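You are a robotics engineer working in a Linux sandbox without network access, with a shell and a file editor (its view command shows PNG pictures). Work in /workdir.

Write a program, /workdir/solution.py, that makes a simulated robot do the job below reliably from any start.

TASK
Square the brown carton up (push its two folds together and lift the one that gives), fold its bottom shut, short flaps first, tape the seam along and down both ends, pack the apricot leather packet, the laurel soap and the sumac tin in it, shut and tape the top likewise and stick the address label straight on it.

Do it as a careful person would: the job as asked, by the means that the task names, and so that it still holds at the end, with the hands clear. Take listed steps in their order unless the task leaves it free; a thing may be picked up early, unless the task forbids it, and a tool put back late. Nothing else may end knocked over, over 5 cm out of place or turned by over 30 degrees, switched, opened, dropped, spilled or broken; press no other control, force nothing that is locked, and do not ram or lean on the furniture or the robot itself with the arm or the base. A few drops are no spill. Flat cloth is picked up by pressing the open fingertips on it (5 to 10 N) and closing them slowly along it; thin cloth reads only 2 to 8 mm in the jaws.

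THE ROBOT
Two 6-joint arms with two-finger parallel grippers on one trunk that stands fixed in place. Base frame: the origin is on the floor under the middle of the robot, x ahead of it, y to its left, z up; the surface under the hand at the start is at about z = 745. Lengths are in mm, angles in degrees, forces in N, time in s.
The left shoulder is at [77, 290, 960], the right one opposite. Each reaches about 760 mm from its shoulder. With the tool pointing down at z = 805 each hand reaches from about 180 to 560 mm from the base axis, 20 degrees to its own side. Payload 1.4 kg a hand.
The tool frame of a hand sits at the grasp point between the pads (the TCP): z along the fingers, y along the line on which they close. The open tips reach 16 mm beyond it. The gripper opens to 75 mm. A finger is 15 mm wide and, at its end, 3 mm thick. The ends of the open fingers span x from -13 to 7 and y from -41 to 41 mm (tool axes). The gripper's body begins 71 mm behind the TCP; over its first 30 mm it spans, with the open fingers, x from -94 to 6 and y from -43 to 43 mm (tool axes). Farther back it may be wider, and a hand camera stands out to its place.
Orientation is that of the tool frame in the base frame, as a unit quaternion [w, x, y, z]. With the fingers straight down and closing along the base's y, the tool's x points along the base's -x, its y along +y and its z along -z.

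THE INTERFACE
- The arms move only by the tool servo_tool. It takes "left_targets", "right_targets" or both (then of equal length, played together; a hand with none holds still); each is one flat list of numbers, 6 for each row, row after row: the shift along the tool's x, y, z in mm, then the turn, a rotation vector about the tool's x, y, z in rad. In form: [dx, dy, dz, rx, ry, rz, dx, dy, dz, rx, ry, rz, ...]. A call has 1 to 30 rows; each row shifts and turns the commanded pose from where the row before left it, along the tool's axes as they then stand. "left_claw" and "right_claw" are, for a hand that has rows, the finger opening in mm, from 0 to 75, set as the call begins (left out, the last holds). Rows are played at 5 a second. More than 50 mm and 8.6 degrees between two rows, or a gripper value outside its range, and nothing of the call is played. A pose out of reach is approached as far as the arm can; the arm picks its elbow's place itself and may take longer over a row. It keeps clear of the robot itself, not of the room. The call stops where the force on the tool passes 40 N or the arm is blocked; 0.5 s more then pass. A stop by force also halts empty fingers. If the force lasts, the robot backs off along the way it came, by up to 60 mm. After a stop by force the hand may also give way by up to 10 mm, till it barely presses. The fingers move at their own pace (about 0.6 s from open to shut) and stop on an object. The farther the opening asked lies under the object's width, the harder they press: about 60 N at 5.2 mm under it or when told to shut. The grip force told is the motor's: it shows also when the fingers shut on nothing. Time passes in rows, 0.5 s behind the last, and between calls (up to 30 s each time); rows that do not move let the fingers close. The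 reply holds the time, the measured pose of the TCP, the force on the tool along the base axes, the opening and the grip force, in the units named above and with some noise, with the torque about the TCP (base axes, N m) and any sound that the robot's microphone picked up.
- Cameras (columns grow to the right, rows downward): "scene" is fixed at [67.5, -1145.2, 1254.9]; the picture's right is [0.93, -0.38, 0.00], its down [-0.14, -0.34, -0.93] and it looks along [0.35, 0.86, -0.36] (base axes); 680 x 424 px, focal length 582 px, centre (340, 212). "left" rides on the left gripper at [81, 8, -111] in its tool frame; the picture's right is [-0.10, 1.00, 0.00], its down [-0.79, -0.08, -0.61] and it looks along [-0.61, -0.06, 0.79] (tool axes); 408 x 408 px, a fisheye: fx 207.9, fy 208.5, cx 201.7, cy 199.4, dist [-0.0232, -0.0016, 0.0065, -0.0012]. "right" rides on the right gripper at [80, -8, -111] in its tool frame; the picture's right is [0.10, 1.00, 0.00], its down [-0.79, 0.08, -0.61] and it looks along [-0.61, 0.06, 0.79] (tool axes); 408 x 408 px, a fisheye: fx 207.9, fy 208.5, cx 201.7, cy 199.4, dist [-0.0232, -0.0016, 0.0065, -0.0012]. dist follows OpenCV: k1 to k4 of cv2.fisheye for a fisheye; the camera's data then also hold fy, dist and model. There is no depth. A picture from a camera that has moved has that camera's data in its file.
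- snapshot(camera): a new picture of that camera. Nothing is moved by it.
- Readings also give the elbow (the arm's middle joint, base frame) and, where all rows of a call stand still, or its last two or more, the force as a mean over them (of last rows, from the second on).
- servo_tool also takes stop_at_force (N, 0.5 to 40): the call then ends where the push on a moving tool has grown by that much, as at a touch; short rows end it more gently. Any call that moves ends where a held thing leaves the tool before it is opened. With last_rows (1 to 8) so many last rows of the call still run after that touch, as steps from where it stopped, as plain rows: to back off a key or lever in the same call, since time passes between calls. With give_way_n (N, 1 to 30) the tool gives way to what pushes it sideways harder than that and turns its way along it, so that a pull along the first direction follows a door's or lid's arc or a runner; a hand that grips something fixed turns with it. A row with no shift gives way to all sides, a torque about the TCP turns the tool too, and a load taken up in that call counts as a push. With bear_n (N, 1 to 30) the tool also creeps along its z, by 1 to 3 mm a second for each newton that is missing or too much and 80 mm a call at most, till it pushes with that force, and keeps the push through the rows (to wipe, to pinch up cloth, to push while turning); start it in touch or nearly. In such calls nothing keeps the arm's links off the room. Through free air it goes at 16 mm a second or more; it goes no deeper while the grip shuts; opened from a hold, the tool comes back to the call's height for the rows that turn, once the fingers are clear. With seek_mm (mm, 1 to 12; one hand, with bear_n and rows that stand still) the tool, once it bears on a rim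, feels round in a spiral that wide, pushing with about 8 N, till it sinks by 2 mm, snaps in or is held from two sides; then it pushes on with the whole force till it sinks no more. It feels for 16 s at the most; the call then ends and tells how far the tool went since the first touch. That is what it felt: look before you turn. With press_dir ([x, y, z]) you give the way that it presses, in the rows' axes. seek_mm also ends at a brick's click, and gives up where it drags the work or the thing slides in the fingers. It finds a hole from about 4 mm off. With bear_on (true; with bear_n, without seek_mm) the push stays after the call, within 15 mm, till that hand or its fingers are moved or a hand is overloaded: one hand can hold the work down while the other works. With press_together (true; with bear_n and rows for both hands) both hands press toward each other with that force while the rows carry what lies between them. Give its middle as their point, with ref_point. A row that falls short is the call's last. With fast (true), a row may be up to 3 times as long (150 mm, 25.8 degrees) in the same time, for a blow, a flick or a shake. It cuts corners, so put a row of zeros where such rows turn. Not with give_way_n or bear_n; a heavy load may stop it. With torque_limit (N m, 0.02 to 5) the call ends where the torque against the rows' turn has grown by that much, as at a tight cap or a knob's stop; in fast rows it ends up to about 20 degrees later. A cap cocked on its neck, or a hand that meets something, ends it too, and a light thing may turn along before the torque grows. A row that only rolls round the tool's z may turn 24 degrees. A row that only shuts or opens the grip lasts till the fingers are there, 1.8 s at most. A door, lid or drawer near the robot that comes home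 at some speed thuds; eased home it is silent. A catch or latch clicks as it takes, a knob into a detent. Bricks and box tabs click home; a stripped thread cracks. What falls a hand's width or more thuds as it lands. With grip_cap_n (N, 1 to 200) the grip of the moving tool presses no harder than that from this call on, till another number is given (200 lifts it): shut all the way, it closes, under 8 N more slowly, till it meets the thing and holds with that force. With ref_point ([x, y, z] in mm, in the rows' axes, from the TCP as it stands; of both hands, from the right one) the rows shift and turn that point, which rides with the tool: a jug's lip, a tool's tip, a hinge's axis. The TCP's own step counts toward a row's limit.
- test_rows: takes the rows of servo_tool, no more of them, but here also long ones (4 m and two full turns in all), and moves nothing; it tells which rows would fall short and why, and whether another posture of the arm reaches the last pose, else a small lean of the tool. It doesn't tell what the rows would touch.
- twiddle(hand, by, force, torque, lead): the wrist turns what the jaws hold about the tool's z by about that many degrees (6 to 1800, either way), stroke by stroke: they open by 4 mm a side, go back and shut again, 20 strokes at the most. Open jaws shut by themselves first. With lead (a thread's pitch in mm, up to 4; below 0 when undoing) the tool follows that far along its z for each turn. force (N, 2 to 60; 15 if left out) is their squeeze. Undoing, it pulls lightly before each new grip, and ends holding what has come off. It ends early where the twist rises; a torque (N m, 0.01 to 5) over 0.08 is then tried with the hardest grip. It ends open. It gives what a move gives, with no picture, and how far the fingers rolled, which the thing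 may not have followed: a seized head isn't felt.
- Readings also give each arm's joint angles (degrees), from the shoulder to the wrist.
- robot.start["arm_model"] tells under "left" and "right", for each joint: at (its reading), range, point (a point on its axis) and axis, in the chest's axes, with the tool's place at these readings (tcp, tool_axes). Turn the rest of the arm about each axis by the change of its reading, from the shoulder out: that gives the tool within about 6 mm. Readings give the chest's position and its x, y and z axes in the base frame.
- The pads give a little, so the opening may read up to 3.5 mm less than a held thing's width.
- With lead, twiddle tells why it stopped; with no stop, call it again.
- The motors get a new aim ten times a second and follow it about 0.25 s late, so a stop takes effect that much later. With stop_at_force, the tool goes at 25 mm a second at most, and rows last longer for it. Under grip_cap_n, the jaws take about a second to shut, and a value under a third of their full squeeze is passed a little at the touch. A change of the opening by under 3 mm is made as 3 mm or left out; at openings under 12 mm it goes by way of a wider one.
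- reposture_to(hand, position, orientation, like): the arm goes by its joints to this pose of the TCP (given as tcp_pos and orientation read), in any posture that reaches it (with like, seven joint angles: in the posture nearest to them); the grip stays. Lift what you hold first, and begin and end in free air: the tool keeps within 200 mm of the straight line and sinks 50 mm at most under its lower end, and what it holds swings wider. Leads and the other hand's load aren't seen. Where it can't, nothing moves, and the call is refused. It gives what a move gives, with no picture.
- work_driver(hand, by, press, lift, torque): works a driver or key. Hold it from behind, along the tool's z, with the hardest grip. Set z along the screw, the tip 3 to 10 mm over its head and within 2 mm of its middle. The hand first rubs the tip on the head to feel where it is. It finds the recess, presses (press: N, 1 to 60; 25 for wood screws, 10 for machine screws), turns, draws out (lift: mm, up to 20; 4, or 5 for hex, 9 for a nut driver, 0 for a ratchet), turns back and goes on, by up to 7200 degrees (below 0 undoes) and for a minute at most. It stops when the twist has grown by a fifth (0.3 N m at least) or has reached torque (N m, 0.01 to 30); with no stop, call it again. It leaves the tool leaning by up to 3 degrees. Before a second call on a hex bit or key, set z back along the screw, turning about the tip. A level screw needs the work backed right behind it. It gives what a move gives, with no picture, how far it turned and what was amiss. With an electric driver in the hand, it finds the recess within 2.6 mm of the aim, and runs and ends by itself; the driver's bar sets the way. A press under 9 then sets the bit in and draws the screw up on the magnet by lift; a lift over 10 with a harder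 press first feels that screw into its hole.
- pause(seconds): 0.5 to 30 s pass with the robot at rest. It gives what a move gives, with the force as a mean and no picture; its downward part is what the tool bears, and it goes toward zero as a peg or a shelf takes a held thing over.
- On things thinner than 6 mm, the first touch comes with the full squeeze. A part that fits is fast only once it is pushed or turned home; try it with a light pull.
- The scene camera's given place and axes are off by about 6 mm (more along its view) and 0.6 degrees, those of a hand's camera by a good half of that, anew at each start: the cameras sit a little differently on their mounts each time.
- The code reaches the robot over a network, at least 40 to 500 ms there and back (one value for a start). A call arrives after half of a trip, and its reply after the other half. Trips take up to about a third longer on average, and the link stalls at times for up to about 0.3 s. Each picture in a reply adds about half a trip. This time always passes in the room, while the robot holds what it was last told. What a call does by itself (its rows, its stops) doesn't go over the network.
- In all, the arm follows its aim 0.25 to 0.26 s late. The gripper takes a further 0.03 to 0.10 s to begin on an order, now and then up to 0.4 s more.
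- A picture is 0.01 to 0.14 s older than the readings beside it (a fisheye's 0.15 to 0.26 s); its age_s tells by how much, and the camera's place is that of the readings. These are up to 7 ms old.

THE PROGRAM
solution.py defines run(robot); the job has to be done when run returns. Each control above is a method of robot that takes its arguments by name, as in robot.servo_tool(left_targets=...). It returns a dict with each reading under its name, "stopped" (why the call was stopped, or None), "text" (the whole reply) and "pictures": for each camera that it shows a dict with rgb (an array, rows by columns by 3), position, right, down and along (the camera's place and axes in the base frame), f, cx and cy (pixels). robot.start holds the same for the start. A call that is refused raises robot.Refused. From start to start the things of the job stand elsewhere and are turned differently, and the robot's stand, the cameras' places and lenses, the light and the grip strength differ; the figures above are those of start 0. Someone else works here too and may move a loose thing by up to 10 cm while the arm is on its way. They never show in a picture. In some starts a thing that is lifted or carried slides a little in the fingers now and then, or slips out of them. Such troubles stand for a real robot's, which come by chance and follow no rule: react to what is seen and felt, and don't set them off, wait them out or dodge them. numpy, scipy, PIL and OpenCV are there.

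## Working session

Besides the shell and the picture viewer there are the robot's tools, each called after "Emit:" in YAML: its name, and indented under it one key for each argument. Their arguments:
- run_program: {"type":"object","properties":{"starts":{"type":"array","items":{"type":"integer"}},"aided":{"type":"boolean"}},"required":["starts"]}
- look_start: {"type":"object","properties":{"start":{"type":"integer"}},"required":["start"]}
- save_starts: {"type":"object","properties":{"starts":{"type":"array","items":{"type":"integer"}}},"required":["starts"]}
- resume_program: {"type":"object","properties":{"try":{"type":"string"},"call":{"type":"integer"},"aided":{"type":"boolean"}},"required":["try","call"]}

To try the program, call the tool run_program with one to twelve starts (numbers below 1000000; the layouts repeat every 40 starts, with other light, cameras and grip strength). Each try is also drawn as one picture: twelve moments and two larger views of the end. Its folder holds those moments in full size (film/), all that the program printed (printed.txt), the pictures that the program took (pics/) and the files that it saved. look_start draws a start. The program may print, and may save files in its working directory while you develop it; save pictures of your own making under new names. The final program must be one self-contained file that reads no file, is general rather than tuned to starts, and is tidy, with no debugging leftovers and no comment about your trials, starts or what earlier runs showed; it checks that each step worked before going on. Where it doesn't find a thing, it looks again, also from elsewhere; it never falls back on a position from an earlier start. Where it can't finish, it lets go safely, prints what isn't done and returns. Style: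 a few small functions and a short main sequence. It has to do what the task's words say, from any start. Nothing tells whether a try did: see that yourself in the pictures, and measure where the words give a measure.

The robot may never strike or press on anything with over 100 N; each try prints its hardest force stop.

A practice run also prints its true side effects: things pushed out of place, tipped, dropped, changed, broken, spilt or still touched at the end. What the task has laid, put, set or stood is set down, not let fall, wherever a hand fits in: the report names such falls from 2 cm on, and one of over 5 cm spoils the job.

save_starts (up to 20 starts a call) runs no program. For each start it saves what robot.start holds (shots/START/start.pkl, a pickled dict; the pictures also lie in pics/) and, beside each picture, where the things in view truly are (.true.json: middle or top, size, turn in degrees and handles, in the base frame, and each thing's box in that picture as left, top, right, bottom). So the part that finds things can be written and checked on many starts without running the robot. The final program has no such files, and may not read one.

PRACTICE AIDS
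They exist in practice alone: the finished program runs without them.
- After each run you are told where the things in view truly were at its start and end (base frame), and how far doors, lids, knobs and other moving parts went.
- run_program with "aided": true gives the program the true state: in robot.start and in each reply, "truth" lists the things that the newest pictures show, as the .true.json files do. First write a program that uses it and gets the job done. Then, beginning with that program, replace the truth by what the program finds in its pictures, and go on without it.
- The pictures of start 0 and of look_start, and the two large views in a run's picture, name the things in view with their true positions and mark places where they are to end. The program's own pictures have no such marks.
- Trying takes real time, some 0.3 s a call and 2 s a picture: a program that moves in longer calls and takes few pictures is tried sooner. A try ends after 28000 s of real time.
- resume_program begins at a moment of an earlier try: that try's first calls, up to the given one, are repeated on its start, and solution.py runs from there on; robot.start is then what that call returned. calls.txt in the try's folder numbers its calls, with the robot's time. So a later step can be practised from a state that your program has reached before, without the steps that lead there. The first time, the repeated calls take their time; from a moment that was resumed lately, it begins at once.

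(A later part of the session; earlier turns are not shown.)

```bash
cd /workdir && wc -l src/*.py dev/*.py | tail -80
```

```text
     1 dev/e36.py
     1 dev/e37.py
     1 dev/e38.py
     1 dev/e39.py
    21 dev/e4.py
     6 dev/e5.py
    25 dev/e6.py
     9 dev/e7.py
    15 dev/e8.py
    32 dev/e9.py
    65 dev/fit0.py
    46 dev/fit1.py
    18 dev/fit2.py
    14 dev/fr.py
    35 dev/gen1.py
    85 dev/k.py
     9 dev/k1.py
    31 dev/kin.py
    24 dev/kp.py
    17 dev/ly.py
    11 dev/ov.py
     9 dev/ov2.py
    54 dev/rig0.py
    29 dev/s1.py
    50 dev/s10.py
    12 dev/s11.py
    18 dev/s12.py
    24 dev/s13.py
    15 dev/s14.py
    26 dev/s15.py
    17 dev/s16.py
    15 dev/s17.py
    15 dev/s18.py
    20 dev/s19.py
    17 dev/s2.py
    19 dev/s20.py
    25 dev/s21.py
    20 dev/s22.py
    10 dev/s23.py
    17 dev/s24.py
    21 dev/s25.py
     7 dev/s26.py
    16 dev/s27.py
     6 dev/s28.py
    26 dev/s29.py
    34 dev/s3.py
    20 dev/s30.py
    13 dev/s31.py
    24 dev/s32.py
     5 dev/s33.py
    52 dev/s34.py
    16 dev/s35.py
    12 dev/s36.py
    11 dev/s37.py
     9 dev/s38.py
    19 dev/s39.py
    32 dev/s4.py
    31 dev/s5.py
    26 dev/s6.py
    28 dev/s7.py
    34 dev/s8.py
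    17 dev/s9.py
    14 dev/t1.py
    12 dev/t10.py
     9 dev/t11.py
    19 dev/t12.py
    26 dev/t13.py
    19 dev/t14.py
    14 dev/t2.py
    14 dev/t3.py
     8 dev/t4.py
    15 dev/t5.py
    22 dev/t6.py
    19 dev/t7.py
    23 dev/t8.py
     5 dev/t9.py
    19 dev/tri.py
    26 dev/tri2.py
   106 dev/util.py
  4483 total
```

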